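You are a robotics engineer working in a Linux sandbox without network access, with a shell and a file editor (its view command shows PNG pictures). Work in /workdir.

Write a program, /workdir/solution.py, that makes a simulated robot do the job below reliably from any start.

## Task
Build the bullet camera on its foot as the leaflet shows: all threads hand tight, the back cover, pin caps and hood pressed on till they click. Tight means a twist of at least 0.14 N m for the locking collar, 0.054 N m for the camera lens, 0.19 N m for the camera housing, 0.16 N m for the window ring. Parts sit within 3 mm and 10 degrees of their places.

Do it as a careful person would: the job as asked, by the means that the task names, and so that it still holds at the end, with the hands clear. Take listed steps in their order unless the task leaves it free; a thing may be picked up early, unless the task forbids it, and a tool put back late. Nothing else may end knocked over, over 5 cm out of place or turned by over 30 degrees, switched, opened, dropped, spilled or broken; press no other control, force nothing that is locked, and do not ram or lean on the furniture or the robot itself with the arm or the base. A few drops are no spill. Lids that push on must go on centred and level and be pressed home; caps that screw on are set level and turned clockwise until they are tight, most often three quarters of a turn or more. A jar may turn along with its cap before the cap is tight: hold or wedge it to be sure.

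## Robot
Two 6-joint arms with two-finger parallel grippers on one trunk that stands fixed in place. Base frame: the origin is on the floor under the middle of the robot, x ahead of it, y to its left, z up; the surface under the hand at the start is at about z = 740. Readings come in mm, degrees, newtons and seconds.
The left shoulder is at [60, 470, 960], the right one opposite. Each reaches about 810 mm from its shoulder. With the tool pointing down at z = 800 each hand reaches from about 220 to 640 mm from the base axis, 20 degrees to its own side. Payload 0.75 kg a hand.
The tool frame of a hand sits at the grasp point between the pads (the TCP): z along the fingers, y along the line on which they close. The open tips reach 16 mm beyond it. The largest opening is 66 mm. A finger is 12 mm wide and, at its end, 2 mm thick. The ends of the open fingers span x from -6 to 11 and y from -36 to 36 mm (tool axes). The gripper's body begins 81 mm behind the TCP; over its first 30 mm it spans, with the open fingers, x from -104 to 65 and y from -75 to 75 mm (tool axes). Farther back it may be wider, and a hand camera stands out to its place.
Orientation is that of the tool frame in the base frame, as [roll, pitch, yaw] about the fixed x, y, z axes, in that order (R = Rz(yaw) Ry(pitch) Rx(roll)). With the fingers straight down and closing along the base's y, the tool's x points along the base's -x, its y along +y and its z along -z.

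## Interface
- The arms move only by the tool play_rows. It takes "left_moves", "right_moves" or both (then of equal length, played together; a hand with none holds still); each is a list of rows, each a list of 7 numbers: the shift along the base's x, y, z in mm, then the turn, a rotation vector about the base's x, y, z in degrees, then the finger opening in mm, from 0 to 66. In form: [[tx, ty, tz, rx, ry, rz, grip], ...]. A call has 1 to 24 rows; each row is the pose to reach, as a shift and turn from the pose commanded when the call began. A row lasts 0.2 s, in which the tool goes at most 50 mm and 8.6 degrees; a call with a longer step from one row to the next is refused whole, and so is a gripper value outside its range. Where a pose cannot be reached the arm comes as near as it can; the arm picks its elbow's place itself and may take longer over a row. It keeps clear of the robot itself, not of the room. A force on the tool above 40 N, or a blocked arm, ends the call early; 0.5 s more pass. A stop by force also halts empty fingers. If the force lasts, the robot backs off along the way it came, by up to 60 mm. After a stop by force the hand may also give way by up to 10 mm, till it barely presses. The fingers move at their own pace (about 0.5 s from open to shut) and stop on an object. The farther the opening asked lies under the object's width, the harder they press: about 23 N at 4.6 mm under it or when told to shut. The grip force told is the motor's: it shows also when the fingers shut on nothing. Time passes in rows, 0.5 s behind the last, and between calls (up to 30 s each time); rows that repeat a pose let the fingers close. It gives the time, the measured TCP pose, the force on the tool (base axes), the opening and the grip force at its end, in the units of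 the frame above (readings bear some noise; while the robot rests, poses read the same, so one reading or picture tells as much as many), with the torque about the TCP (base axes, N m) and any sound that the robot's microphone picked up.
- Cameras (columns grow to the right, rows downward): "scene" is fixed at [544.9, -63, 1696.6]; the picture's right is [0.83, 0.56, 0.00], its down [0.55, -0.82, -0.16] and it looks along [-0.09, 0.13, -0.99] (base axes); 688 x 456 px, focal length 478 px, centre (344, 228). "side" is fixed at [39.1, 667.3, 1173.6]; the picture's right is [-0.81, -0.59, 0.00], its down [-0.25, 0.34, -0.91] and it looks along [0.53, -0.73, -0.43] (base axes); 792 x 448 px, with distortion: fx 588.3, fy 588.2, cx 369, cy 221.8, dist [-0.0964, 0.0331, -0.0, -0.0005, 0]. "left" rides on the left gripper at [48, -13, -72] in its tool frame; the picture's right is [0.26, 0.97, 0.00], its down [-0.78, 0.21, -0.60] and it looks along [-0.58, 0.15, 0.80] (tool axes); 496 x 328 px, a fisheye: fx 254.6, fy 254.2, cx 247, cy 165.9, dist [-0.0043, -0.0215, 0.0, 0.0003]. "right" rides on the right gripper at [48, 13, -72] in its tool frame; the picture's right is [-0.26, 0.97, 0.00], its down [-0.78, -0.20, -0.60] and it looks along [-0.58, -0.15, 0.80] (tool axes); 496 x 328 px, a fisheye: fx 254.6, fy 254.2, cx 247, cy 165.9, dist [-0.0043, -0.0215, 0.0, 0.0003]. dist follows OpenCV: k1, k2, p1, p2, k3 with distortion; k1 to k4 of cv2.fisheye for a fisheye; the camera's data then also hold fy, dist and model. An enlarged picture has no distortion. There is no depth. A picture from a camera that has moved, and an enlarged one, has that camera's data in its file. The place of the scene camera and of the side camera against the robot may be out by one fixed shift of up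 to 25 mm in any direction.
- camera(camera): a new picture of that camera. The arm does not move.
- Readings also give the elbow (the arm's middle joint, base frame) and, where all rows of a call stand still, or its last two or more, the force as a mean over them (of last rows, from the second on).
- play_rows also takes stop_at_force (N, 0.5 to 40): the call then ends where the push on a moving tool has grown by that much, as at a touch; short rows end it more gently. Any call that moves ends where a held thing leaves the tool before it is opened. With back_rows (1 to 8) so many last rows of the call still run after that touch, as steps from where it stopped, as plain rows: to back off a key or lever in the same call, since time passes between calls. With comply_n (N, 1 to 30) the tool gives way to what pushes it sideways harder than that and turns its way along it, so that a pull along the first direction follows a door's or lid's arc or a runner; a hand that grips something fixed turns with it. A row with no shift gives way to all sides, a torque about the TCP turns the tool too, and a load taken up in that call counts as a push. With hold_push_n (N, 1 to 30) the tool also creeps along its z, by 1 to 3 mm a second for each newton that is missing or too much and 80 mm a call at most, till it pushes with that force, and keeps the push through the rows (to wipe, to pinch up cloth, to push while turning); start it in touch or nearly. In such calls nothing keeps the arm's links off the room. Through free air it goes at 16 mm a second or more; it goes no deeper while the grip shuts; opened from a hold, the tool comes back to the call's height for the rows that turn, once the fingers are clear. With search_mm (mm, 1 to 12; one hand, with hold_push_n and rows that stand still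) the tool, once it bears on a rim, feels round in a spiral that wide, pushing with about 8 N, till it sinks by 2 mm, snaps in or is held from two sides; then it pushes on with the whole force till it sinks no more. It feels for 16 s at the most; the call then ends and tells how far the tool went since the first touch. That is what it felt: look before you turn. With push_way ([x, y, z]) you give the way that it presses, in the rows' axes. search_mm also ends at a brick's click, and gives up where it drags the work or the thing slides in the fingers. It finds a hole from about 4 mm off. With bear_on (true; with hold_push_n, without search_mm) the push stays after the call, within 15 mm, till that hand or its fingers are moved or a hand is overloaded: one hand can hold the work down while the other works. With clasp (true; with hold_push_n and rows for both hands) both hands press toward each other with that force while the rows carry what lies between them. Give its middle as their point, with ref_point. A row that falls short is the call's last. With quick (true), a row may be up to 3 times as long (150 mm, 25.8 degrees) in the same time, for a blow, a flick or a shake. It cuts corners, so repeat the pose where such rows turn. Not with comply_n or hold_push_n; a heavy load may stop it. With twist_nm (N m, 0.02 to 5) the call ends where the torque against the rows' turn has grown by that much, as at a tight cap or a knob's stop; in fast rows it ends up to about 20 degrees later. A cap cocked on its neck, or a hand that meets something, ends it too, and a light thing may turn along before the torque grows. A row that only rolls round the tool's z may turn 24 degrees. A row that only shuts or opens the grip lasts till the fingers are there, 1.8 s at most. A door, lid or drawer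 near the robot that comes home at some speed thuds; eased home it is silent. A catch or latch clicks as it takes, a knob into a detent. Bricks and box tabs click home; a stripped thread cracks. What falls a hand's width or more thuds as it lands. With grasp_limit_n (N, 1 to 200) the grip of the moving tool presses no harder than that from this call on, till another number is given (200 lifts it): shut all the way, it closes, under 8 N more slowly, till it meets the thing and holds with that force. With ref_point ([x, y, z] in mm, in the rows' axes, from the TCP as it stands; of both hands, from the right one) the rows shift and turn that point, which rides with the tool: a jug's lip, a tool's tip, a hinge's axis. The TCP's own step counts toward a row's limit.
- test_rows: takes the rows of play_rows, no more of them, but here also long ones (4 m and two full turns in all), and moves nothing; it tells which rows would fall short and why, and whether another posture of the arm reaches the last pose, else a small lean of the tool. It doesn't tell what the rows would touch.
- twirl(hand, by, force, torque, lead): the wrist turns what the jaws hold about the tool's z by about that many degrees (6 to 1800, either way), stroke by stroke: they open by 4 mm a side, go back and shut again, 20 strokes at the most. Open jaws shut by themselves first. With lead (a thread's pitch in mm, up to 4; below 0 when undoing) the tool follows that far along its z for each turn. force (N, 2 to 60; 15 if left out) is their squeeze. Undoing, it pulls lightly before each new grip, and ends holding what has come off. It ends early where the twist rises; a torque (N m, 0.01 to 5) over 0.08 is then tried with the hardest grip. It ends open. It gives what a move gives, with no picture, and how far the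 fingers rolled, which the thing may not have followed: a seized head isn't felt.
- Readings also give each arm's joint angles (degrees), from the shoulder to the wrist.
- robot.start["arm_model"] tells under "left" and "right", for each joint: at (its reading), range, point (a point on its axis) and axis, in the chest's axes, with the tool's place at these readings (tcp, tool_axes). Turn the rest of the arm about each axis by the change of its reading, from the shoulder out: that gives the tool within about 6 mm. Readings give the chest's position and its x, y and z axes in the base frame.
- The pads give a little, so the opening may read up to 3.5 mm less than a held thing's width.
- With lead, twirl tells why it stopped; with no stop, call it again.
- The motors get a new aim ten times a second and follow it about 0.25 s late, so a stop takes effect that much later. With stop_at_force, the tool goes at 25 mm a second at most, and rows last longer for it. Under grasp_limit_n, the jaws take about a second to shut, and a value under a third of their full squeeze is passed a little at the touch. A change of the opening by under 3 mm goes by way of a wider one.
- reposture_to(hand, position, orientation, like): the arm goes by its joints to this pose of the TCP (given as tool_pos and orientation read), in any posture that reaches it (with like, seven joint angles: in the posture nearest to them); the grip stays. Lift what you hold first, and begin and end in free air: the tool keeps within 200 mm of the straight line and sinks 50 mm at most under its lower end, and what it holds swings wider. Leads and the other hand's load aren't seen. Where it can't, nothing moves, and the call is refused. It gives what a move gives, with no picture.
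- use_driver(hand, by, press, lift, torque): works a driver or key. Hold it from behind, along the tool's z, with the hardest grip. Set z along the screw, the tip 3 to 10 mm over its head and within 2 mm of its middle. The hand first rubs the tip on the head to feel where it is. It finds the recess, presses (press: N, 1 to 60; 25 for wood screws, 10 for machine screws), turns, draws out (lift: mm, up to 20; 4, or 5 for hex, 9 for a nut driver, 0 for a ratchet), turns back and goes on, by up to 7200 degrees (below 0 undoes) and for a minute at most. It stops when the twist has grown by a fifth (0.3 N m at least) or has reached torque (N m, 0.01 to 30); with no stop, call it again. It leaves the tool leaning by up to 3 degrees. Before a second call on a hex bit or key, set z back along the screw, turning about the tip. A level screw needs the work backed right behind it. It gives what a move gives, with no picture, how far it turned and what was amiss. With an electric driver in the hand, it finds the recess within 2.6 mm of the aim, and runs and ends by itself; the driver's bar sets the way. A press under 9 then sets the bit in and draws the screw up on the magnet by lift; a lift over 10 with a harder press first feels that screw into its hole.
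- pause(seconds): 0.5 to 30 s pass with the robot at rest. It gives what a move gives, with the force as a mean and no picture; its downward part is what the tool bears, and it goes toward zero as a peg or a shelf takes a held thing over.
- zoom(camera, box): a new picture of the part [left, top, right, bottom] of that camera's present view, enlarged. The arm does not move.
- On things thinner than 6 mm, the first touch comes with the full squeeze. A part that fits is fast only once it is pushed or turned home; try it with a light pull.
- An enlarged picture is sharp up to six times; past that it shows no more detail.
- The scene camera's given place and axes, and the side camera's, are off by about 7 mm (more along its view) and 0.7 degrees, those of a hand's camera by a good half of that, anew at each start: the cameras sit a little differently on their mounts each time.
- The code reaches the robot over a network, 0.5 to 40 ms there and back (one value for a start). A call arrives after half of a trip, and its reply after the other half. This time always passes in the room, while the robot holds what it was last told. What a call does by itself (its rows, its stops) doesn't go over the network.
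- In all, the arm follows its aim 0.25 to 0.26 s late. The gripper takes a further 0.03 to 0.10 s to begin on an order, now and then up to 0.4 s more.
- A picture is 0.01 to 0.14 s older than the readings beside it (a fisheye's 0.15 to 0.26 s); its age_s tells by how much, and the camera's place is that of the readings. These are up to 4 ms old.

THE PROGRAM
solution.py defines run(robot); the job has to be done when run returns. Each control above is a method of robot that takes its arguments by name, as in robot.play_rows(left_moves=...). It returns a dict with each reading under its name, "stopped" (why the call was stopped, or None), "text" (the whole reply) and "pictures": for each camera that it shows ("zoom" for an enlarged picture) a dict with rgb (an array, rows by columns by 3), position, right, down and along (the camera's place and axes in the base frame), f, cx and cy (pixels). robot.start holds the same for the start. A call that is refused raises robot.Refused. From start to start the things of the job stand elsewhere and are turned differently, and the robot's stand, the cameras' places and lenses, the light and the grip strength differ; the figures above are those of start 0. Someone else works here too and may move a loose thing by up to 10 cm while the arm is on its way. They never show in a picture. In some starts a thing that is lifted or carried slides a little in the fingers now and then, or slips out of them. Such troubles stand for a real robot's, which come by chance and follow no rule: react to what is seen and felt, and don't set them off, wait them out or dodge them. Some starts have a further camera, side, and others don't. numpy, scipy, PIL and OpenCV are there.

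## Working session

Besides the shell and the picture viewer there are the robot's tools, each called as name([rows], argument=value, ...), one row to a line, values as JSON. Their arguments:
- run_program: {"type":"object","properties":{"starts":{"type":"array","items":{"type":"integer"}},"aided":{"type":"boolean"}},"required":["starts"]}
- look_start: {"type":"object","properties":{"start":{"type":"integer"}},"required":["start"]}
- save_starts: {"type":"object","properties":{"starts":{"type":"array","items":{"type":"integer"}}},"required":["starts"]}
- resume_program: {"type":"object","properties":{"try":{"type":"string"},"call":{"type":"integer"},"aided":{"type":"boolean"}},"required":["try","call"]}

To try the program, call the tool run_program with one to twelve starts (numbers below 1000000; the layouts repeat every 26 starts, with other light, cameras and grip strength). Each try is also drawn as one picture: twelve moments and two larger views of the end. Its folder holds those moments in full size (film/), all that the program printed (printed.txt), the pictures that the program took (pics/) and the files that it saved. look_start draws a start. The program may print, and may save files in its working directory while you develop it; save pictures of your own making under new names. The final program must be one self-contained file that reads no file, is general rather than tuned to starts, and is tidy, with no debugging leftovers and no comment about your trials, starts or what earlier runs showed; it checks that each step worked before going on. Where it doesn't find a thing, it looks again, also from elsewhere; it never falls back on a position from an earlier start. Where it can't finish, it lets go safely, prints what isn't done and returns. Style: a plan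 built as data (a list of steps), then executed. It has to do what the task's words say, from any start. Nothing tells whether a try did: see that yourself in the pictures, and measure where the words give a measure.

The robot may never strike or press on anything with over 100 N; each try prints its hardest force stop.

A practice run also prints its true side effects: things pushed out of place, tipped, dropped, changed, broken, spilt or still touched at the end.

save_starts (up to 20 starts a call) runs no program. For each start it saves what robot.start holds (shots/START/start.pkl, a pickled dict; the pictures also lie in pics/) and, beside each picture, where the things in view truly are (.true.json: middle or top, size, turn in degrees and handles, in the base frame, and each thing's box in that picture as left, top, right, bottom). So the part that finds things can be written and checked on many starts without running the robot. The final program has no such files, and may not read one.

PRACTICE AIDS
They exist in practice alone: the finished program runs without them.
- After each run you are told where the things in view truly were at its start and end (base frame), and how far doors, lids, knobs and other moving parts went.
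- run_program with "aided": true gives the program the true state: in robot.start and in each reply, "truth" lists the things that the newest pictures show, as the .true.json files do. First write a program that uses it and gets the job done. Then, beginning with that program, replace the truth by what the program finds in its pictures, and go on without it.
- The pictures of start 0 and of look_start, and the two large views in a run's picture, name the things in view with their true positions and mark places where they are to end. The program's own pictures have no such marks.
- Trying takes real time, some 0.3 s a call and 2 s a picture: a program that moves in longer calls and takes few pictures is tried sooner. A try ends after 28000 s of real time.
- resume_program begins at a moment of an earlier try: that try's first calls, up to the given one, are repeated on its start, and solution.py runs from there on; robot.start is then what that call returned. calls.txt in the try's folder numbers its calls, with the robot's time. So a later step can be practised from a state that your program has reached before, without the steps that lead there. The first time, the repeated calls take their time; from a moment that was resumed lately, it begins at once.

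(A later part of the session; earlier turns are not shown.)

```bash
cd /workdir; cat src/d_vision.py src/e_kinematics.py src/f_calibration.py src/g_gripper.py
```

```text
# ---------------------------------------------------------------- fitting shapes to pictures

def camera_pose(picture):
    U, _, V = np.linalg.svd(np.array([picture[k] for k in ("right", "down", "along")]).T)
    return pose(picture["position"], U @ V)


def project(lens, points):
    """Pixels of points that are given in the camera's frame."""
    x, y, z = np.moveaxis(points, -1, 0)
    if lens.get("model") == "fisheye":
        r = np.hypot(x, y) + 1e-9
        a = np.arctan2(r, z)
        scale = a * (1 + sum(k * a ** (2 * i + 2) for i, k in enumerate(lens["dist"]))) / r
    else:
        scale = 1 / np.maximum(z, 1e-3)
    return np.stack([lens["f"] * x * scale + lens["cx"],
                     lens.get("fy", lens["f"]) * y * scale + lens["cy"]], -1) - PIXEL_CENTRE


PIXEL_CENTRE = 0.5


class View:
    """A picture, the pose of its camera, and the shapes (with poses) that may hide things in it."""

    def __init__(self, picture, T, screens=()):
        self.lens = {k: v for k, v in picture.items() if k != "rgb"}
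        self.rgb = picture["rgb"]
        self.T = T
        self.screens = list(screens)
        self.slop = 0.001, 0.001            # how far the camera may be off, across and along the line of sight
        self.image = cv2.GaussianBlur(np.sqrt(self.rgb.astype(np.float32) + 20) * 20, (0, 0), 0.7)
        self.fields = {}

    def pixels(self, points):
        return project(self.lens, apply(inv(self.T), points))

    def within(self, pixels, margin=3):
        size = np.array(self.rgb.shape[1::-1])
        return ((pixels > margin) & (pixels < size - 1 - margin)).all(-1)

    def scale(self, point):
        """Pixels to a mm at that point."""
        return self.lens["f"] / norm(point - self.T[:3, 3])

    def sample(self, image, pixels):
        flat = pixels.reshape(len(pixels), -1, 2).astype(np.float32)
        values = cv2.remap(image, flat, None, cv2.INTER_LINEAR, borderMode=cv2.BORDER_REPLICATE)
        return values.reshape(*pixels.shape[:-1], -1)

    def field(self, blur):
        """Edge strength by direction (as a doubled angle), spread over about blur pixels."""
        if blur not in self.fields:
            image = cv2.GaussianBlur(self.image, (0, 0), 0.5 * blur)
            gx, gy = (cv2.Scharr(image, -1, *d) * (np.hypot(0.5 * blur, 1.0) / 12.8) for d in ((1, 0), (0, 1)))
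            xx, yy, xy = (gx * gx).sum(2), (gy * gy).sum(2), (gx * gy).sum(2)
            total = xx + yy
            peak = cv2.dilate(total, np.ones((2 * int(1.5 * blur) + 1,) * 2, np.uint8))
            self.fields[blur] = np.dstack([xx - yy, 2 * xy]) / (np.sqrt(total * peak) + 14 ** 2)[..., None]
        return self.fields[blur]

    def edges_of(self, shape, T, others=()):
        """The shape's edge points that show in this picture: places, tangents (shape frame), tags."""
        eye = apply(inv(T), self.T[:3, 3])
        points, tangents, out, tags = shape.outline(eye)
        keep = np.flatnonzero(self.within(self.pixels(apply(T, points))))
        for screen, at in [(shape, T), *others, *self.screens]:
            if len(keep):
                loose = points[keep] + 0.1 * out[keep] + 0.3 * unit(eye - points[keep])
                keep = keep[~screen.hides(apply(inv(at) @ T, loose), apply(inv(at), self.T[:3, 3]))]
        return points[keep], tangents[keep], tags[keep]

    def normals(self, points, tangents):
        pixels = self.pixels(points)
        along = unit(self.pixels(points + 0.05 * tangents) - pixels)
        return pixels, along[:, ::-1] * (1, -1)

    def offsets(self, pixels, normals, reach):
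        """How far along its normal each point has an edge of the picture, and how clear that is."""
        steps = np.arange(-int(reach) - 2, int(reach) + 3, dtype=float)
        sideways = normals[:, ::-1] * (1, -1)
        grid = pixels[:, None] + steps[:, None] * normals[:, None]
        rows = [self.sample(self.image, grid + k * sideways[:, None]) for k in (-1.5, 0, 1.5)]
        profile = sum(rows) / 3
        across = norm(profile[:, 2:] - profile[:, :-2], axis=2)
        lengthwise = norm(rows[2] - rows[0], axis=2)[:, 2:-2] / 1.5
        left, mid, right = across[:, :-2], across[:, 1:-1], across[:, 2:]
        strength = np.maximum(mid - 1.2 * lengthwise, 0) * (mid >= left) * (mid > right)
        clear = strength / (strength + 14) * (strength > 4)
        best = (clear * np.exp(-1.5 * (steps[2:-2] / reach) ** 2)).argmax(1)
        pick = np.arange(len(pixels)), best
        fine = 0.5 * (left - right)[pick] / np.minimum((left - 2 * mid + right)[pick], -1e-6)
        return steps[2:-2][best] + np.clip(fine, -0.5, 0.5), clear[pick]


@dataclass
class Fit:
    T: np.ndarray
    share: float = 0.0                      # of the visible edge points, how many lie on edges
    count: int = 0
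    weight: np.ndarray = None               # information that the pictures give on a nudge of T
    shifts: np.ndarray = None               # how far the shape seems off T in each picture


def best_shift(view, pixels, normals, reach):
    """The shift in the picture, of reach pixels at most, that lays the points best on edges."""
    blur = 1.5 if reach < 20 else 2.5 if reach < 45 else 4.0
    stride = max(1, len(pixels) // 160)
    pixels, normals = pixels[::stride], normals[::stride]
    ticks = np.arange(-(reach // blur), reach // blur + 1) * blur
    shifts = np.stack(np.meshgrid(ticks, ticks), -1).reshape(-1, 2)
    shifts = shifts[norm(shifts, axis=1) <= reach + 0.1]
    doubled = np.c_[normals[:, 0] ** 2 - normals[:, 1] ** 2, 2 * normals[:, 0] * normals[:, 1]]
    values = (view.sample(view.field(blur), pixels[:, None] + shifts) * doubled[:, None]).sum(2)
    scores = np.maximum(values, -0.2).mean(0) - 0.04 * (norm(shifts, axis=1) / max(reach, 1)) ** 2
    return shifts[scores.argmax()], scores.max()


def edge_equations(view, T, points, tangents, reach, search):
    """What one picture says of a nudge of T: normal equations, and how many points lie on edges."""
    points = apply(T, points)
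    pixels, normals = view.normals(points, tangents @ T[:3, :3].T)
    if reach is None:
        shift, _ = best_shift(view, pixels, normals, min(90, search * view.scale(points.mean(0))))
        offsets, trust, good = normals @ shift, np.full(len(points), 0.3), 0
    else:
        offsets, clear = view.offsets(pixels, normals, reach)
        trust = clear / (1 + (offsets / (0.35 * reach)) ** 2) ** 2 / (0.5 * reach) ** 2
        good = ((clear > 0) & (np.abs(offsets) < 1.3)).sum()
    slope = ((view.pixels(points + 0.01 * np.eye(3)[:, None]) - pixels) * normals).sum(2).T * 100
    J = np.c_[slope, np.radians(np.cross(points - T[:3, 3], slope))]
    trust = trust * min(1.0, 150 / len(points)) * 2
    return J.T @ (J * trust[:, None]), J.T @ (offsets * trust), good


def fit(shape, views, T, sigma, search=0.0, others=(), prior=None, reaches=(7, 5, 4, 3, 2.5, 2, 2)):
    """Move the shape from pose T till its edges lie on those of the pictures.

    sigma (spreads or a covariance) tells how sure the prior pose (T unless given) is along and about
    the outer axes; search is how far, in mm, the shape may lie from T across the line of sight.
    """
    prior = T if prior is None else prior
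    stiff = np.linalg.inv(sigma if np.ndim(sigma) == 2 else np.diag(np.square(sigma)))
    shifts = np.zeros((len(views), 3))
    for i, reach in enumerate((None,) * (search > 0) + tuple(reaches)):
        if i < 2 or i % 3 == 0:
            edges = [view.edges_of(shape, pose(shift) @ T, others)[:2] for view, shift in zip(views, shifts)]
        weight, pull, good, count, kept = np.zeros((6, 6)), np.zeros(6), 0, 0, []
        for view, shift, (points, tangents) in zip(views, shifts, edges):
            if len(points) >= 6:
                W, p, hits = edge_equations(view, pose(shift) @ T, points, tangents, reach, search)
                along = np.outer(*[unit(T[:3, 3] - view.T[:3, 3])] * 2)
                firm = (np.eye(3) - along) / view.slop[0] ** 2 + along / view.slop[1] ** 2
                give, rest = np.linalg.inv(W[:3, :3] + firm), p[:3] - firm @ shift
                weight += W - W[:, :3] @ give @ W[:3]
                pull += p - W[:, :3] @ give @ rest
                good, count = good + hits, count + len(points)
                kept.append((shift, give, rest, W[:3]))
        step = np.linalg.solve(weight + stiff, pull + stiff @ gap(T, prior))
        for shift, give, rest, W in kept:
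            shift += give @ (rest - W @ step)
        T = nudged(T, step)
    return Fit(T, good / max(count, 1), count, weight, shifts)
# ---------------------------------------------------------------- kinematics

ELBOW_OFFSET, LINK, WRIST = 59.55, 300.0, 199.45
UPPER = float(np.hypot(ELBOW_OFFSET, LINK))
LOWEST = np.array([-170, -95, 24, -150, 12, -168])
HIGHEST = np.array([170, 68, 150, 150, 120, 168])


def hinge(axis, degrees):
    c, s = np.cos(np.radians(degrees)), np.sin(np.radians(degrees))
    R = np.zeros(np.shape(degrees) + (3, 3))
    i, j = (axis + 1) % 3, (axis + 2) % 3
    R[..., axis, axis], R[..., i, i], R[..., j, j], R[..., j, i], R[..., i, j] = 1, c, c, s, -s
    return R


def forward(q, side):
    """Tool pose, joint axes and joint places, from the shoulder; side is 1 left and -1 right."""
    q = np.asarray(q, float)
    R, p = np.eye(3), np.zeros(q.shape[:-1] + (3,))
    axes, places = [], []
    links = (0, 0, 0), (ELBOW_OFFSET, 0, LINK), (0, 0, LINK), (0, 0, 0), (0, 0, 0), (0, 0, WRIST)
    for i, (axis, link) in enumerate(zip((2, 1, 1, 2, 1, 2), links)):
        sense = -side if axis == 2 else 1
        R = R @ hinge(axis, sense * q[..., i])
        axes.append(sense * R[..., axis])
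        places.append(p)
        p = p + R @ np.array(link, float)
    T = np.zeros(q.shape[:-1] + (4, 4))
    T[..., :3, :3], T[..., :3, 3], T[..., 3, 3] = R, p, 1
    return T, np.stack(axes, -2), np.stack(places, -2)


def inverse(T, side):
    """Joint angles for tool poses; a pose out of reach gets a straight elbow."""
    wrist = T[..., :3, 3] - WRIST * T[..., :3, 2]
    heading = np.degrees(np.arctan2(wrist[..., 1], wrist[..., 0]))
    bend = np.arccos(np.clip(((wrist ** 2).sum(-1) - UPPER ** 2 - LINK ** 2) / (2 * UPPER * LINK), -1, 1))
    lean = (np.arctan2(norm(wrist[..., :2], axis=-1), wrist[..., 2])
            - np.arctan2(LINK * np.sin(bend), UPPER + LINK * np.cos(bend)))
    crook = np.arctan2(ELBOW_OFFSET, LINK)
    M = np.swapaxes(hinge(2, heading) @ hinge(1, np.degrees(lean + bend)), -1, -2) @ T[..., :3, :3]
    return np.degrees(np.stack([
        -side * np.radians(heading), lean - crook, bend + crook,
        -side * np.arctan2(M[..., 1, 2], M[..., 0, 2]), np.arccos(np.clip(M[..., 2, 2], -1, 1)),
        -side * np.arctan2(M[..., 2, 1], -M[..., 2, 0])], -1))


def loads(q, side):
    """Rough torque of the arm's own weight on each joint, N m."""
    T, axes, places = forward(q, side)
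    masses = ((2, 0.8, 0.7 * places[..., 2, :]), (3, 0.7, 0.4 * places[..., 2, :] + 0.6 * places[..., 3, :]),
              (6, 0.8, T[..., :3, 3] - 125 * T[..., :3, 2]))
    return sum((np.arange(6) < joints) * (axes * np.cross(at[..., None, :] - places, -0.00981 * kg * UP)).sum(-1)
               for joints, kg, at in masses)


def tool_pose(point, yaw, tilt, roll=0.0):
    """Fingers down, leaning by tilt towards yaw; at roll 0 the camera is on the side they come from."""
    return pose(point) @ turn(z=yaw) @ turn(y=180 - tilt) @ turn(z=roll)
# ---------------------------------------------------------------- where a hand truly is

def cross_matrix(v):
    return np.cross(np.eye(3), v)


def carried(offset):
    """Turns a nudge about one origin into the same nudge about an origin that lies offset from it."""
    A = np.eye(6)
    A[:3, 3:] = -np.radians(cross_matrix(offset))
    return A


def locate(view, shape, doubt, search=0.0, reaches=(7, 5, 4, 3, 2.5, 2, 2)):
    """The pose of the view's camera, from a shape that stands at the origin of the view's frame."""
    A = carried(-view.T[:3, 3])
    found = fit(shape, [view], pose(), A @ doubt @ A.T, search, reaches=reaches)
    return Fit(inv(found.T) @ view.T, found.share, found.count, A.T @ found.weight @ A)


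class Calibration:
    """Maps joint readings to true poses in the kit's frame, and learns from what the camera sees.

    The errors are: joint offsets, joint flex under load, the shoulder's place, the camera's mount.
    """

    SPREAD = np.array([1.2, 0.8, 0.8, 2.5, 2.0, 2.0] + [0.01, 0.06, 0.1, 0.4, 0.4, 0.01]
                      + [12, 12, 6, 0.6, 0.6, 1.5] + [4, 4, 6, 0.5, 0.5, 0.5])
    UNMODELLED = np.diag([0.35, 0.35, 0.35, 0.1, 0.1, 0.1]) ** 2

    def __init__(self, side, shoulder, mount):
        self.side, self.shoulder, self.mount0 = side, shoulder, mount
        self.errors = np.zeros(24)
        self.covariance = np.diag(self.SPREAD ** 2)
        self.sightings = []
        self.mounts_seen = []

    @property
    def base(self):
        return nudged(self.shoulder, self.errors[12:18])

    @property
    def mount(self):
        return nudged(self.mount0, self.errors[18:])

    def bend(self, q):
        return self.errors[:6] + self.errors[6:12] * loads(q, self.side)

    def tool(self, q):
        return self.base @ forward(q + self.bend(q), self.side)[0]

    def joints(self, T):
        q = inverse(inv(self.base) @ T, self.side)
        return q - self.bend(q - self.errors[:6])

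    def camera(self, q):
        """The camera's pose and how it moves with each error."""
        T, axes, places = forward(q + self.bend(q), self.side)
        base = self.base
        T, axes, places = base @ T, axes @ base[:3, :3].T, apply(base, places)
        C = T @ self.mount
        joints = np.c_[np.radians(np.cross(axes, C[:3, 3] - places)), axes].T
        return C, np.hstack([joints, joints * loads(q, self.side), carried(C[:3, 3] - base[:3, 3]),
                             np.kron(np.eye(2), T[:3, :3])])

    def doubt(self, q):
        J = self.camera(q)[1]
        return J @ self.covariance @ J.T + self.UNMODELLED

    def learn(self, q=None, C=None, weight=None):
        """Take in a camera pose that was seen at readings q, and solve again."""
        if q is not None:
            weight = np.linalg.inv(np.linalg.inv(weight + 1e-6 * np.eye(6)) + self.UNMODELLED)
            self.sightings = self.sightings[:12] + self.sightings[12:][-24:] + [(q, C, weight)]
        for _ in range(3 if len(self.sightings) < 6 else 1):
            stiff, pull = np.diag(self.SPREAD ** -2.0), -self.errors / self.SPREAD ** 2
            for mount, weight in self.mounts_seen:
                stiff[18:, 18:] += weight
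                pull[18:] += weight @ gap(self.mount, mount)
            for i, (q, seen, weight) in enumerate(self.sightings):
                C, J = self.camera(q)
                miss = gap(C, seen)
                if i < len(self.sightings) - 1:
                    weight = weight / (1 + miss @ weight @ miss / 25)
                stiff += J.T @ weight @ J
                pull += J.T @ weight @ miss
            self.covariance = np.linalg.inv(stiff)
            self.errors = self.errors + self.covariance @ pull
# ---------------------------------------------------------------- the gripper, in its tool frame

GRIP = np.array([3.8, 0.0, 12.5])           # where the pads take hold
WIDEST, FULL = 66.0, 200.0                  # the largest opening, and no limit on the squeeze


@functools.lru_cache(None)
def gripper_shape(opening, padding=0.0):
    s = Shape()
    for side in (-1, 1):
        tip = itertools.product((-1.1 - padding, 8.7 + padding), (-padding, 2 + padding), [15 + padding])
        root = itertools.product((-17 - padding, 18 + padding), (4.4 - padding, 21.4 + padding), [-30])
        s.block([(x, side * (opening / 2 + y), z) for x, y, z in (*tip, *root)])
    for side in (-1, 1):
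        s.box((-26, 30), side * (opening / 2 + np.array([4, 28])), (-75, -30), edges=False)
    s.box((-30, 20), (-77, 77), (-100, -72), edges=False)
    if not padding:
        s.box((20, 66), (-25, 25), (-110, -64), edges=False)
        s.box((-115, -25), (-25, 25), (-140, -95), edges=False)
        s.box((-32, 32), (-35, 35), (-260, -100), edges=False)
    return s


def finger_edges(opening):
    s = Shape(1.2)
    seen = (unit((1, 0, -1)),) * 2
    for side in (-1, 1):
        for a, b in (((-1.1, 0, 15), (-16.95, 4.47, -30)), ((-1.1, 0, 15), (8.7, 0, 15)),
                     ((8.7, 1.97, 15), (18.02, 21.35, -30))):
            s.line(*((x, side * (opening / 2 + y), z) for x, y, z in (a, b)), seen)
    return s


def grasp_pose(height, yaw, tilt):
    """The tool's pose in the frame of a part that it holds at that height of its axis."""
    return tool_pose((0, 0, height), yaw, tilt) @ pose(-GRIP)


@functools.lru_cache(None)
def gripper_points(opening):
    """Points on the fingers, and points on the rest of the gripper."""
    shape = gripper_shape(opening)
    tips = np.vstack(shape.facets[:2]).reshape(-1, 3)
    return np.vstack([np.unique(tips, axis=0), shape.surface(5, slice(2))]), shape.surface(14, slice(2, None))
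```

```bash
cd /workdir; cat src/h_arm.py src/i_bench.py src/j_planning.py
```

```text
# ---------------------------------------------------------------- one arm

PLAY = np.array([0.31, 0.88, 0.45, 0.14, 0.11, 0.29])   # how far friction lets each joint trail its aim
DROOP = np.array([0, 0.165, 0.19, 0.5, 0.5, 0])         # degrees of sag for each N m
GIVE = np.array([0.165, 0.165, 0.19, 0.5, 0.5, 1.0])
GRIND = np.array([7, 24, 9, 2, 2, 1.3])
SPREAD, DOUBT, EFFORT, GAIN, SLACK, TWIST, UPRIGHT = 0.45, 0.1 * PLAY, 0.03, 0.35, 0.1, 0.05, 0.4
CHANCE = np.vstack([np.zeros(6), np.random.default_rng(0).normal(size=(400, 6))])


class Trouble(Exception):
    """A step did not work out."""


class Lost(Trouble):
    """A part is not where it was thought to be."""


class Arm:
    """Moves one arm in the kit's frame, allowing for the sag and the play of its joints."""

    def __init__(self, robot, hand):
        self.robot, self.hand, self.side = robot, hand, 1 if hand == "left" else -1
        self.shoulder = pose((60, 470 * self.side, 960))
        self.heard = ""
        self.note(robot.start)
        self.lens = robot.start["pictures"][hand]
        self.mount0 = inv(self.read) @ inv(self.shoulder) @ camera_pose(self.lens)
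        self.model = Calibration(self.side, self.shoulder, self.mount0)
        self.command = forward(self.q - self.sag(self.q), self.side)[0]
        self.park = inverse(inv(self.shoulder) @ tool_pose((330, 440 * self.side, 1020), 0, 0), self.side)
        self.opening = WIDEST
        self.held, self.hold = None, None   # the part in the fingers, and its pose in the tool's frame

    def note(self, reply):
        self.reply = reply
        self.heard += reply.get("heard") or ""
        R = Rotation.from_euler("xyz", self.reading("orientation"), degrees=True).as_matrix()
        self.read = inv(self.shoulder) @ pose(self.reading("tool_pos"), R)
        self.q = inverse(self.read, self.side)
        self.joints = self.reading("joint angles")[[0, 1, 3, 4, 5, 6]]
        self.width = float(self.reading("grip_width"))

    def reading(self, name):
        return np.array(self.reply[f"{self.hand}_{name}"], float)

    def sag(self, q):
        return DROOP * loads(q, self.side)

    @property
    def T(self):
        return self.model.tool(self.q)

    @property
    def lead(self):
        """How far each joint's aim is ahead of the joint, its sag aside."""
        return inverse(self.command, self.side) - self.joints + self.sag(self.joints)

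    def assume(self, lead):
        """Take these for the joints' leads, and the command that goes with them for the present one."""
        self.command = forward(self.joints - self.sag(self.joints) + lead, self.side)[0]

    def play(self, commands, openings=None, **options):
        """Play commanded poses (from the shoulder) as rows."""
        openings = [self.opening] * len(commands) if openings is None else openings
        for first in range(0, len(commands), 20):
            part = slice(first, first + 20)
            rows = [[*map(float, gap(self.command, T)), float(opening)]
                    for T, opening in zip(commands[part], openings[part])]
            self.note(self.robot.play_rows(**{f"{self.hand}_moves": rows}, **options))
            self.command, self.opening = commands[part][-1], openings[part][-1]
            if self.reply["stopped"]:
                self.assume(np.zeros(6))
            if self.held and (self.width < KINDS[self.held.kind].width - 5 or "left the tool" in (self.reply["stopped"] or "")):
                part, self.held = self.held, None
                raise Lost(f"the {part.kind} left the fingers")
            if self.reply["stopped"]:
                raise Trouble(f"the {self.hand} arm was stopped")

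    def shift(self, *steps, **options):
        """Rows that only shift, each given from the present command in the kit's axes."""
        self.play([pose(self.model.base[:3, :3].T @ step) @ self.command for step in steps], **options)

    def grip(self, opening, **options):
        self.play([self.command], [opening], **options)

    def close(self, squeeze):
        self.grip(0, grasp_limit_n=squeeze)

    def aims(self, path, lead):
        """Commands that take the joints along a path, each pulled through its play; and the last leads."""
        aims = []
        for before, q in zip([self.q, *path], path):
            lead = np.clip(lead + 6 * (q - before), -PLAY, PLAY)
            aims.append(q - self.sag(q) + lead)
        return list(forward(np.array(aims), self.side)[0]), lead

    def follow(self, path, pace=1.0):
        """Go through free air along a path of joint readings, gathering speed and losing it gently."""
        path = np.array([self.q, *path])
        dense = np.vstack([np.linspace(a, b, 12, endpoint=False) for a, b in zip(path, path[1:])] + [path[-1:]])
        poses = forward(dense, self.side)[0]
        steps = np.array([gap(A, B) for A, B in zip(poses, poses[1:])])
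        lengths = np.maximum(norm(steps[:, :3], axis=1) / 34, norm(steps[:, 3:], axis=1) / 6.5)
        way = np.r_[0, np.cumsum(lengths + 1e-9)]
        count = int(np.ceil(way[-1] / pace)) + 2
        speed = np.minimum(np.minimum(np.arange(1, count + 1), np.arange(count, 0, -1)), 3)
        marks = np.cumsum(speed) / speed.sum() * way[-1]
        rows = np.stack([np.interp(marks, way, joint) for joint in dense.T], 1)
        commands, lead = self.aims(list(rows), np.clip(self.lead, -PLAY, PLAY))
        commands[-2] = commands[-2] @ turn(z=2 * self.side * np.copysign(1, lead[5]))  # too small a last turn is ignored
        self.play(commands)
        self.assume(np.where(np.abs(lead) < PLAY, np.clip(self.lead, -PLAY, PLAY), lead))

    def glide(self, goal, pace=1.0):
        """Go through free air on a straight line."""
        start = self.T
        step = gap(start, goal)
        count = int(norm(step[:3]) / 8) + 1
        self.follow([self.model.joints(nudged(start, step * (i + 1) / count)) for i in range(count)], pace)

    def miss(self, goal, point=GRIP):
        return goal - apply(self.T, point)

    def nudge(self, goal, point=GRIP, band=(-0.5, 0.5), free=True, touching=False):
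        """One small shift, chosen so that with the joints' play a point of the tool comes nearest the goal.

        Any height within the band round the goal will do. In free air the joints' answer corrects their
        leads; in touch, what they have beyond their play is taken to bear on the work.
        """
        T, axes, places = forward(self.q, self.side)
        moves = np.radians(np.cross(axes, apply(T, point) - places)) @ self.model.base[:3, :3].T
        per_mm = np.linalg.inv(np.c_[moves, axes])[:3]
        lead = np.clip(self.lead, -PLAY, PLAY) if touching else self.lead
        leads = lead + SPREAD * (CHANCE[:32, :3] @ per_mm) + CHANCE[32:64] * DOUBT
        miss = self.miss(goal, point) - UP * ((self.lead - lead) @ moves)[2]
        wanted = miss + UP * np.clip(-miss[2], *band)
        ways = np.array(list(itertools.product((-1, 0, 1), repeat=3)))
        seeds = (ways * (PLAY[:3] + np.abs(wanted @ per_mm)[:3]) - lead[:3]) @ np.linalg.inv(per_mm[:, :3])
        for spread in (2, 1.2, 0.6, 0.25):
            shifts = (seeds[:, None] + spread * CHANCE[:400 // len(seeds), :3] * (1, 1, 2)).reshape(-1, 3)
            pulled = leads + (shifts @ per_mm)[:, None]
            moved = pulled - np.clip(pulled, -PLAY, PLAY)
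            off = moved @ moves - miss
            off[..., 2] = UPRIGHT * (off[..., 2] - np.clip(off[..., 2], *band))
            costs = (np.square(off).sum(2) + EFFORT * np.square(moved).sum(2)).mean(1)
            costs += TWIST * np.square((moved @ axes).mean(1)).sum(1)
            costs += SLACK * np.square(np.minimum(pulled[..., 1].mean(1) - PLAY[1] + 0.2, 0))
            seeds = shifts[np.argsort(costs)[:max(1, len(seeds) // 4)]]
        before = self.joints
        self.shift(seeds[0], seeds[0])
        if free:
            moved, lead = self.joints - before, self.lead
            self.assume(lead + GAIN * (np.where(np.abs(moved) > 0.15, np.sign(moved) * PLAY, np.clip(lead, -PLAY, PLAY)) - lead))
        return self.miss(goal, point)

    def settle(self, goal, point=GRIP, across=0.4, band=(-1, 1), tries=14):
        """Nudge till the point is that near the goal sideways, and within the band in height."""
        for i in range(tries + 1):
            miss = self.miss(goal, point)
            if norm(miss[:2]) < across * (1 + 0.06 * i) and band[0] - 0.03 * i < -miss[2] < band[1] + 0.03 * i:
                dbg("settled", i, -miss)
                return True
            if i < tries:
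                self.nudge(goal, point, np.add(band, (0.5, -0.5)))
        dbg("unsettled", -miss)
        return False

    def lower(self, goal, point=GRIP, sweep=0.0, tries=3):
        """Come down to the goal, feeling sweep to all sides where it sticks; returns the height that is left."""
        left, stalls = -self.miss(goal, point)[2], 0
        across = np.degrees(np.arctan2(*self.T[1::-1, 1]))
        for _ in range(60):
            if left < 0.7 or stalls > tries:
                break
            aside = sweep * rot(UP * (across + 160 * stalls))[:, 0] * (stalls > 0)
            depth = 1.3 + 1.5 * stalls / tries if stalls else min(left, 2.5)
            self.nudge(goal + aside + UP * (left - depth), point, (-1, 0), free=False, touching=stalls > 0)
            before, left = left, -self.miss(goal, point)[2]
            dbg("lower", stalls, -self.miss(goal, point), self.reading("force"))
            stalls = stalls + 1 if before - left < 0.35 + 0.2 * (stalls > 0) else 0
        return left

    def bearing(self, q, force, point=GRIP):
        """The command under which the arm stays at q and pushes down with that force."""
        T, axes, places = forward(q, self.side)
        torque = (axes * np.cross(apply(T, point) - places, -0.001 * force * UP)).sum(1)
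        return forward(q - self.sag(q) + GIVE * torque + PLAY * np.tanh(torque / (0.02 * GRIND)), self.side)[0]

    def view(self, around=None, size=40.0):
        """A picture of the hand's camera, enlarged round a point of the kit's frame if one is given."""
        if around is None:
            picture = self.robot.camera(camera=self.hand)["pictures"][self.hand]
        else:
            lens = self.lens
            point = apply(inv(self.T @ self.model.mount), around)
            limits = np.array(lens["rgb"].shape[1::-1])
            half = float(np.clip(lens["f"] * size / norm(point), 28, limits.min() / 2))
            middle = np.clip(project(lens, point), half, limits - half)
            box = [float(v) for v in (*(middle - half), *(middle + half))]
            picture = self.robot.zoom(camera=self.hand, box=box)["pictures"]["zoom"]
        self.read = inv(self.shoulder) @ camera_pose(picture) @ inv(self.mount0)
        self.q = inverse(self.read, self.side)
        view = View(picture, self.T @ self.model.mount, [(gripper_shape(round(self.width), 0.8), self.T)])
        view.q, view.width = self.q, self.width
        return view

    def sight_fingers(self):
        """Learn from the fingers' edges how the camera sits on the gripper."""
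        view = self.view(apply(self.T, (0, 0, -2)), 50)
        view.screens, shape, mount = [], finger_edges(self.width), self.model.mount
        doubt = self.model.covariance[18:, 18:] + np.diag([1, 1, 1, 0.1, 0.1, 0.1]) ** 2
        found = []
        for depth in (0, -5, 5, -10, 10):
            view.T = mount @ lift(depth)
            found.append(locate(view, shape, doubt, 14, (12, 9, 6, 4, 3, 2.5, 2, 2)))
            if found[-1].share > 0.8:
                break
        best = max(found, key=lambda f: f.share)
        if best.share > 0.55:
            self.model.mounts_seen.append((best.T, best.weight / 2))
            self.model.learn()
        return best
# ---------------------------------------------------------------- what lies on the table

@dataclass(frozen=True)
class Kind:
    height: float                           # where on its axis the fingers take it
    width: float                            # how wide it is there
    symmetry: int = 0                       # in how many turns it fits; 0 for any


KINDS = {
    "collar": Kind(7, 29.8), "cover": Kind(36.5, 49.4, 2), "seal": Kind(1, 56),
    "power": Kind(-0.5, 44.6, 1), "sensor": Kind(-0.5, 44.6, 1), "infrared": Kind(-0.5, 44.6, 1),
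    "spacer": Kind(6, 9), "cap": Kind(8, 9), "lens": Kind(21.5, 16),
    "housing": Kind(42, 56), "window": Kind(12.5, 56), "hood": Kind(19, 62, 1),
}


@dataclass(eq=False)
class Part:
    kind: str
    T: np.ndarray
    fitted: bool = False

    @property
    def shape(self):
        return SHAPES[self.kind]

    @property
    def points(self):
        return apply(self.T, cloud(self.kind))

    @property
    def middle(self):
        return apply(self.T, UP * length(self.kind) / 2)


@functools.lru_cache(None)
def cloud(kind, step=1.2):
    return SHAPES[kind].surface(step, slice(1, None) if kind == "kit" else slice(None))


def length(kind):
    return cloud(kind)[:, 2].max()


def ground(point, margin=0):
    """The height of the mat or the table at a point."""
    return 0.0 if all(low - margin < v < high + margin for v, (low, high) in zip(point, MAT)) else TABLE


class Terrain:
    """The height of everything on the table, on a 1 mm grid in the kit's frame."""

    CORNER, SIZE = np.array([-420, -620]), np.array([800, 1240])
    MARGINS = (1, 3, 6, 12)

    def __init__(self, parts, clutter=None):
        self.heights = np.full(self.SIZE, TABLE, np.float32) if clutter is None else clutter.copy()
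        (x0, y0), (x1, y1) = np.transpose(MAT) - self.CORNER
        self.heights[x0:x1 + 1, y0:y1 + 1] = 0
        for points in [cloud("kit"), cloud("stands")] + [part.points for part in parts]:
            np.maximum.at(self.heights, self.cells(points), points[:, 2])
        self.widened = {}

    def cells(self, points):
        cells = np.clip(np.rint(points[..., :2] - self.CORNER).astype(int), 0, self.SIZE - 1)
        return cells[..., 0], cells[..., 1]

    def above(self, points, margin):
        """How high the points are over all that lies within margin of them."""
        if margin not in self.widened:
            disc = cv2.getStructuringElement(cv2.MORPH_ELLIPSE, (2 * margin + 1,) * 2)
            self.widened[margin] = cv2.dilate(self.heights, disc)
        return points[..., 2] - self.widened[margin][self.cells(points)]

    def room(self, poses, opening):
        """For each tool pose: the widest of the margins that the gripper keeps, or 0."""
        fingers, body = (points @ np.swapaxes(poses[:, :3, :3], 1, 2) + poses[:, None, :3, 3]
                         for points in gripper_points(opening))
        room = np.zeros(len(poses))
        for margin in self.MARGINS:
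            wide = max(6, margin)
            free = (self.above(fingers, margin).min(1) > 0.4) & (self.above(body, wide).min(1) > 2 + margin / 2)
            room[free] = margin
        return room
# ---------------------------------------------------------------- choosing grasps

TILTS, YAWS = np.arange(-55, 126, 5), np.arange(0, 360, 10)
TURNS = np.array([[grasp_pose(0, yaw, tilt) for yaw in YAWS] for tilt in TILTS])
TIPS = np.array([(-1.1, 0, 15), (8.7, 0, 15)])


def strain(arm, poses):
    """How awkward tool poses are for an arm; infinite where it cannot take them."""
    q = arm.model.joints(poses)
    spare = np.minimum(q - LOWEST, HIGHEST - q)
    cost = (np.maximum(1 - spare / (22, 22, 32, 70, 25, 30), 0) ** 2 * (3, 3, 5, 4, 4, 3)).sum(-1)
    return np.where((spare > 4).all(-1), cost + (q[..., 3] / 70) ** 2, np.inf)


def opening_for(kind, spare=13):
    return int(min(WIDEST, round(KINDS[kind].width + spare)))


def grasps(kind, T):
    """Tool poses, by tilt and yaw, that hold a part at T with the fingertips clear of the ground."""
    poses = T @ lift(KINDS[kind].height) @ TURNS
    lowest = (TIPS @ poses[..., 2, :3, None])[..., 0].min(-1) + poses[..., 2, 3]
    poses[..., 2, 3] += np.clip(ground(apply(T, UP * KINDS[kind].height), -4) + 1.4 - lowest, 0, 4.5)
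    return poses


def hold_costs(arms, kind, T, terrain, rise, opening):
    """For each arm, tilt and yaw: the cost of holding a part at T, and of rising from there."""
    poses = grasps(kind, T)
    costs = np.array([np.maximum(strain(arm, poses), 0.5 * strain(arm, lift(rise) @ poses)) for arm in arms])
    lean = np.degrees(np.arccos(np.clip(-poses[..., 2, 2], -1, 1)))
    costs += np.where(lean < 58, (lean / 38) ** 2, np.inf)
    possible = np.isfinite(costs).any(0)
    room = terrain.room(poses[possible], opening)
    costs[:, possible] += np.where(room > 0, np.interp(room, Terrain.MARGINS, (6, 2, 0.6, 0)), np.inf)
    return costs


def cheapest_leg(start, end, symmetry):
    """The best way to carry between two cost tables: its cost, the grasp, and its yaw at the end."""
    period = len(YAWS) // symmetry if symmetry else 1
    ends = end.reshape(*end.shape[:2], -1, period)
    total = start + np.tile(ends.min(2), len(YAWS) // period)
    arm, tilt, yaw = np.unravel_index(total.argmin(), total.shape)
    return total[arm, tilt, yaw], (arm, tilt, yaw), ends[arm, tilt, :, yaw % period].argmin() * period + yaw % period


def within_reach(arm, T):
    """T, drawn in towards the shoulder if the arm would be stretched too far."""
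    for _ in range(40):
        if arm.model.joints(T)[2] > LOWEST[2] + 4:
            break
        T = pose(4 * unit((arm.model.base - T)[:3, 3] * (1, 1, 0))) @ T
    return T


def route(arm, goal, terrain, load):
    """Joint readings along the lowest way to a tool pose that passes well over everything."""
    points = np.vstack([*gripper_points(int(arm.opening)), load])[::3]
    ends = arm.T, goal
    for level in np.arange(min(T[2, 3] for T in ends), 300, 20):
        rises = [max(least, level - T[2, 3]) for least, T in zip((0, 12), ends)]
        ups = [[arm.model.joints(within_reach(arm, lift(z) @ T)) for z in np.linspace(0, rise, int(rise / 15) + 2)]
               for rise, T in zip(rises, ends)]
        poses = arm.model.tool(np.linspace(ups[0][-1], ups[1][-1], 16))
        swept = points @ np.swapaxes(poses[:, :3, :3], 1, 2) + poses[:, None, :3, 3]
        away = max(norm(swept[0, :, :2] - swept[-1, :, :2], axis=1))
        if away < 8 or terrain.above(swept, 12).min() > 14:
            break
    return ups[0][1:] + ups[1][::-1]


def eye_pose(arm, point, distance, yaw, dip):
    """The tool's pose from which its camera sees the point, looking towards yaw and down by dip."""
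    T = tool_pose((0, 0, 0), yaw, max(0, 64 - dip))
    return pose(point - distance * rot(UP * yaw) @ rot((0, dip, 0))[:, 0] - apply(T, arm.model.mount[:3, 3])) @ T


def heading(arm, point):
    return np.degrees(np.arctan2(*(point - arm.model.base[:3, 3])[1::-1]))
```

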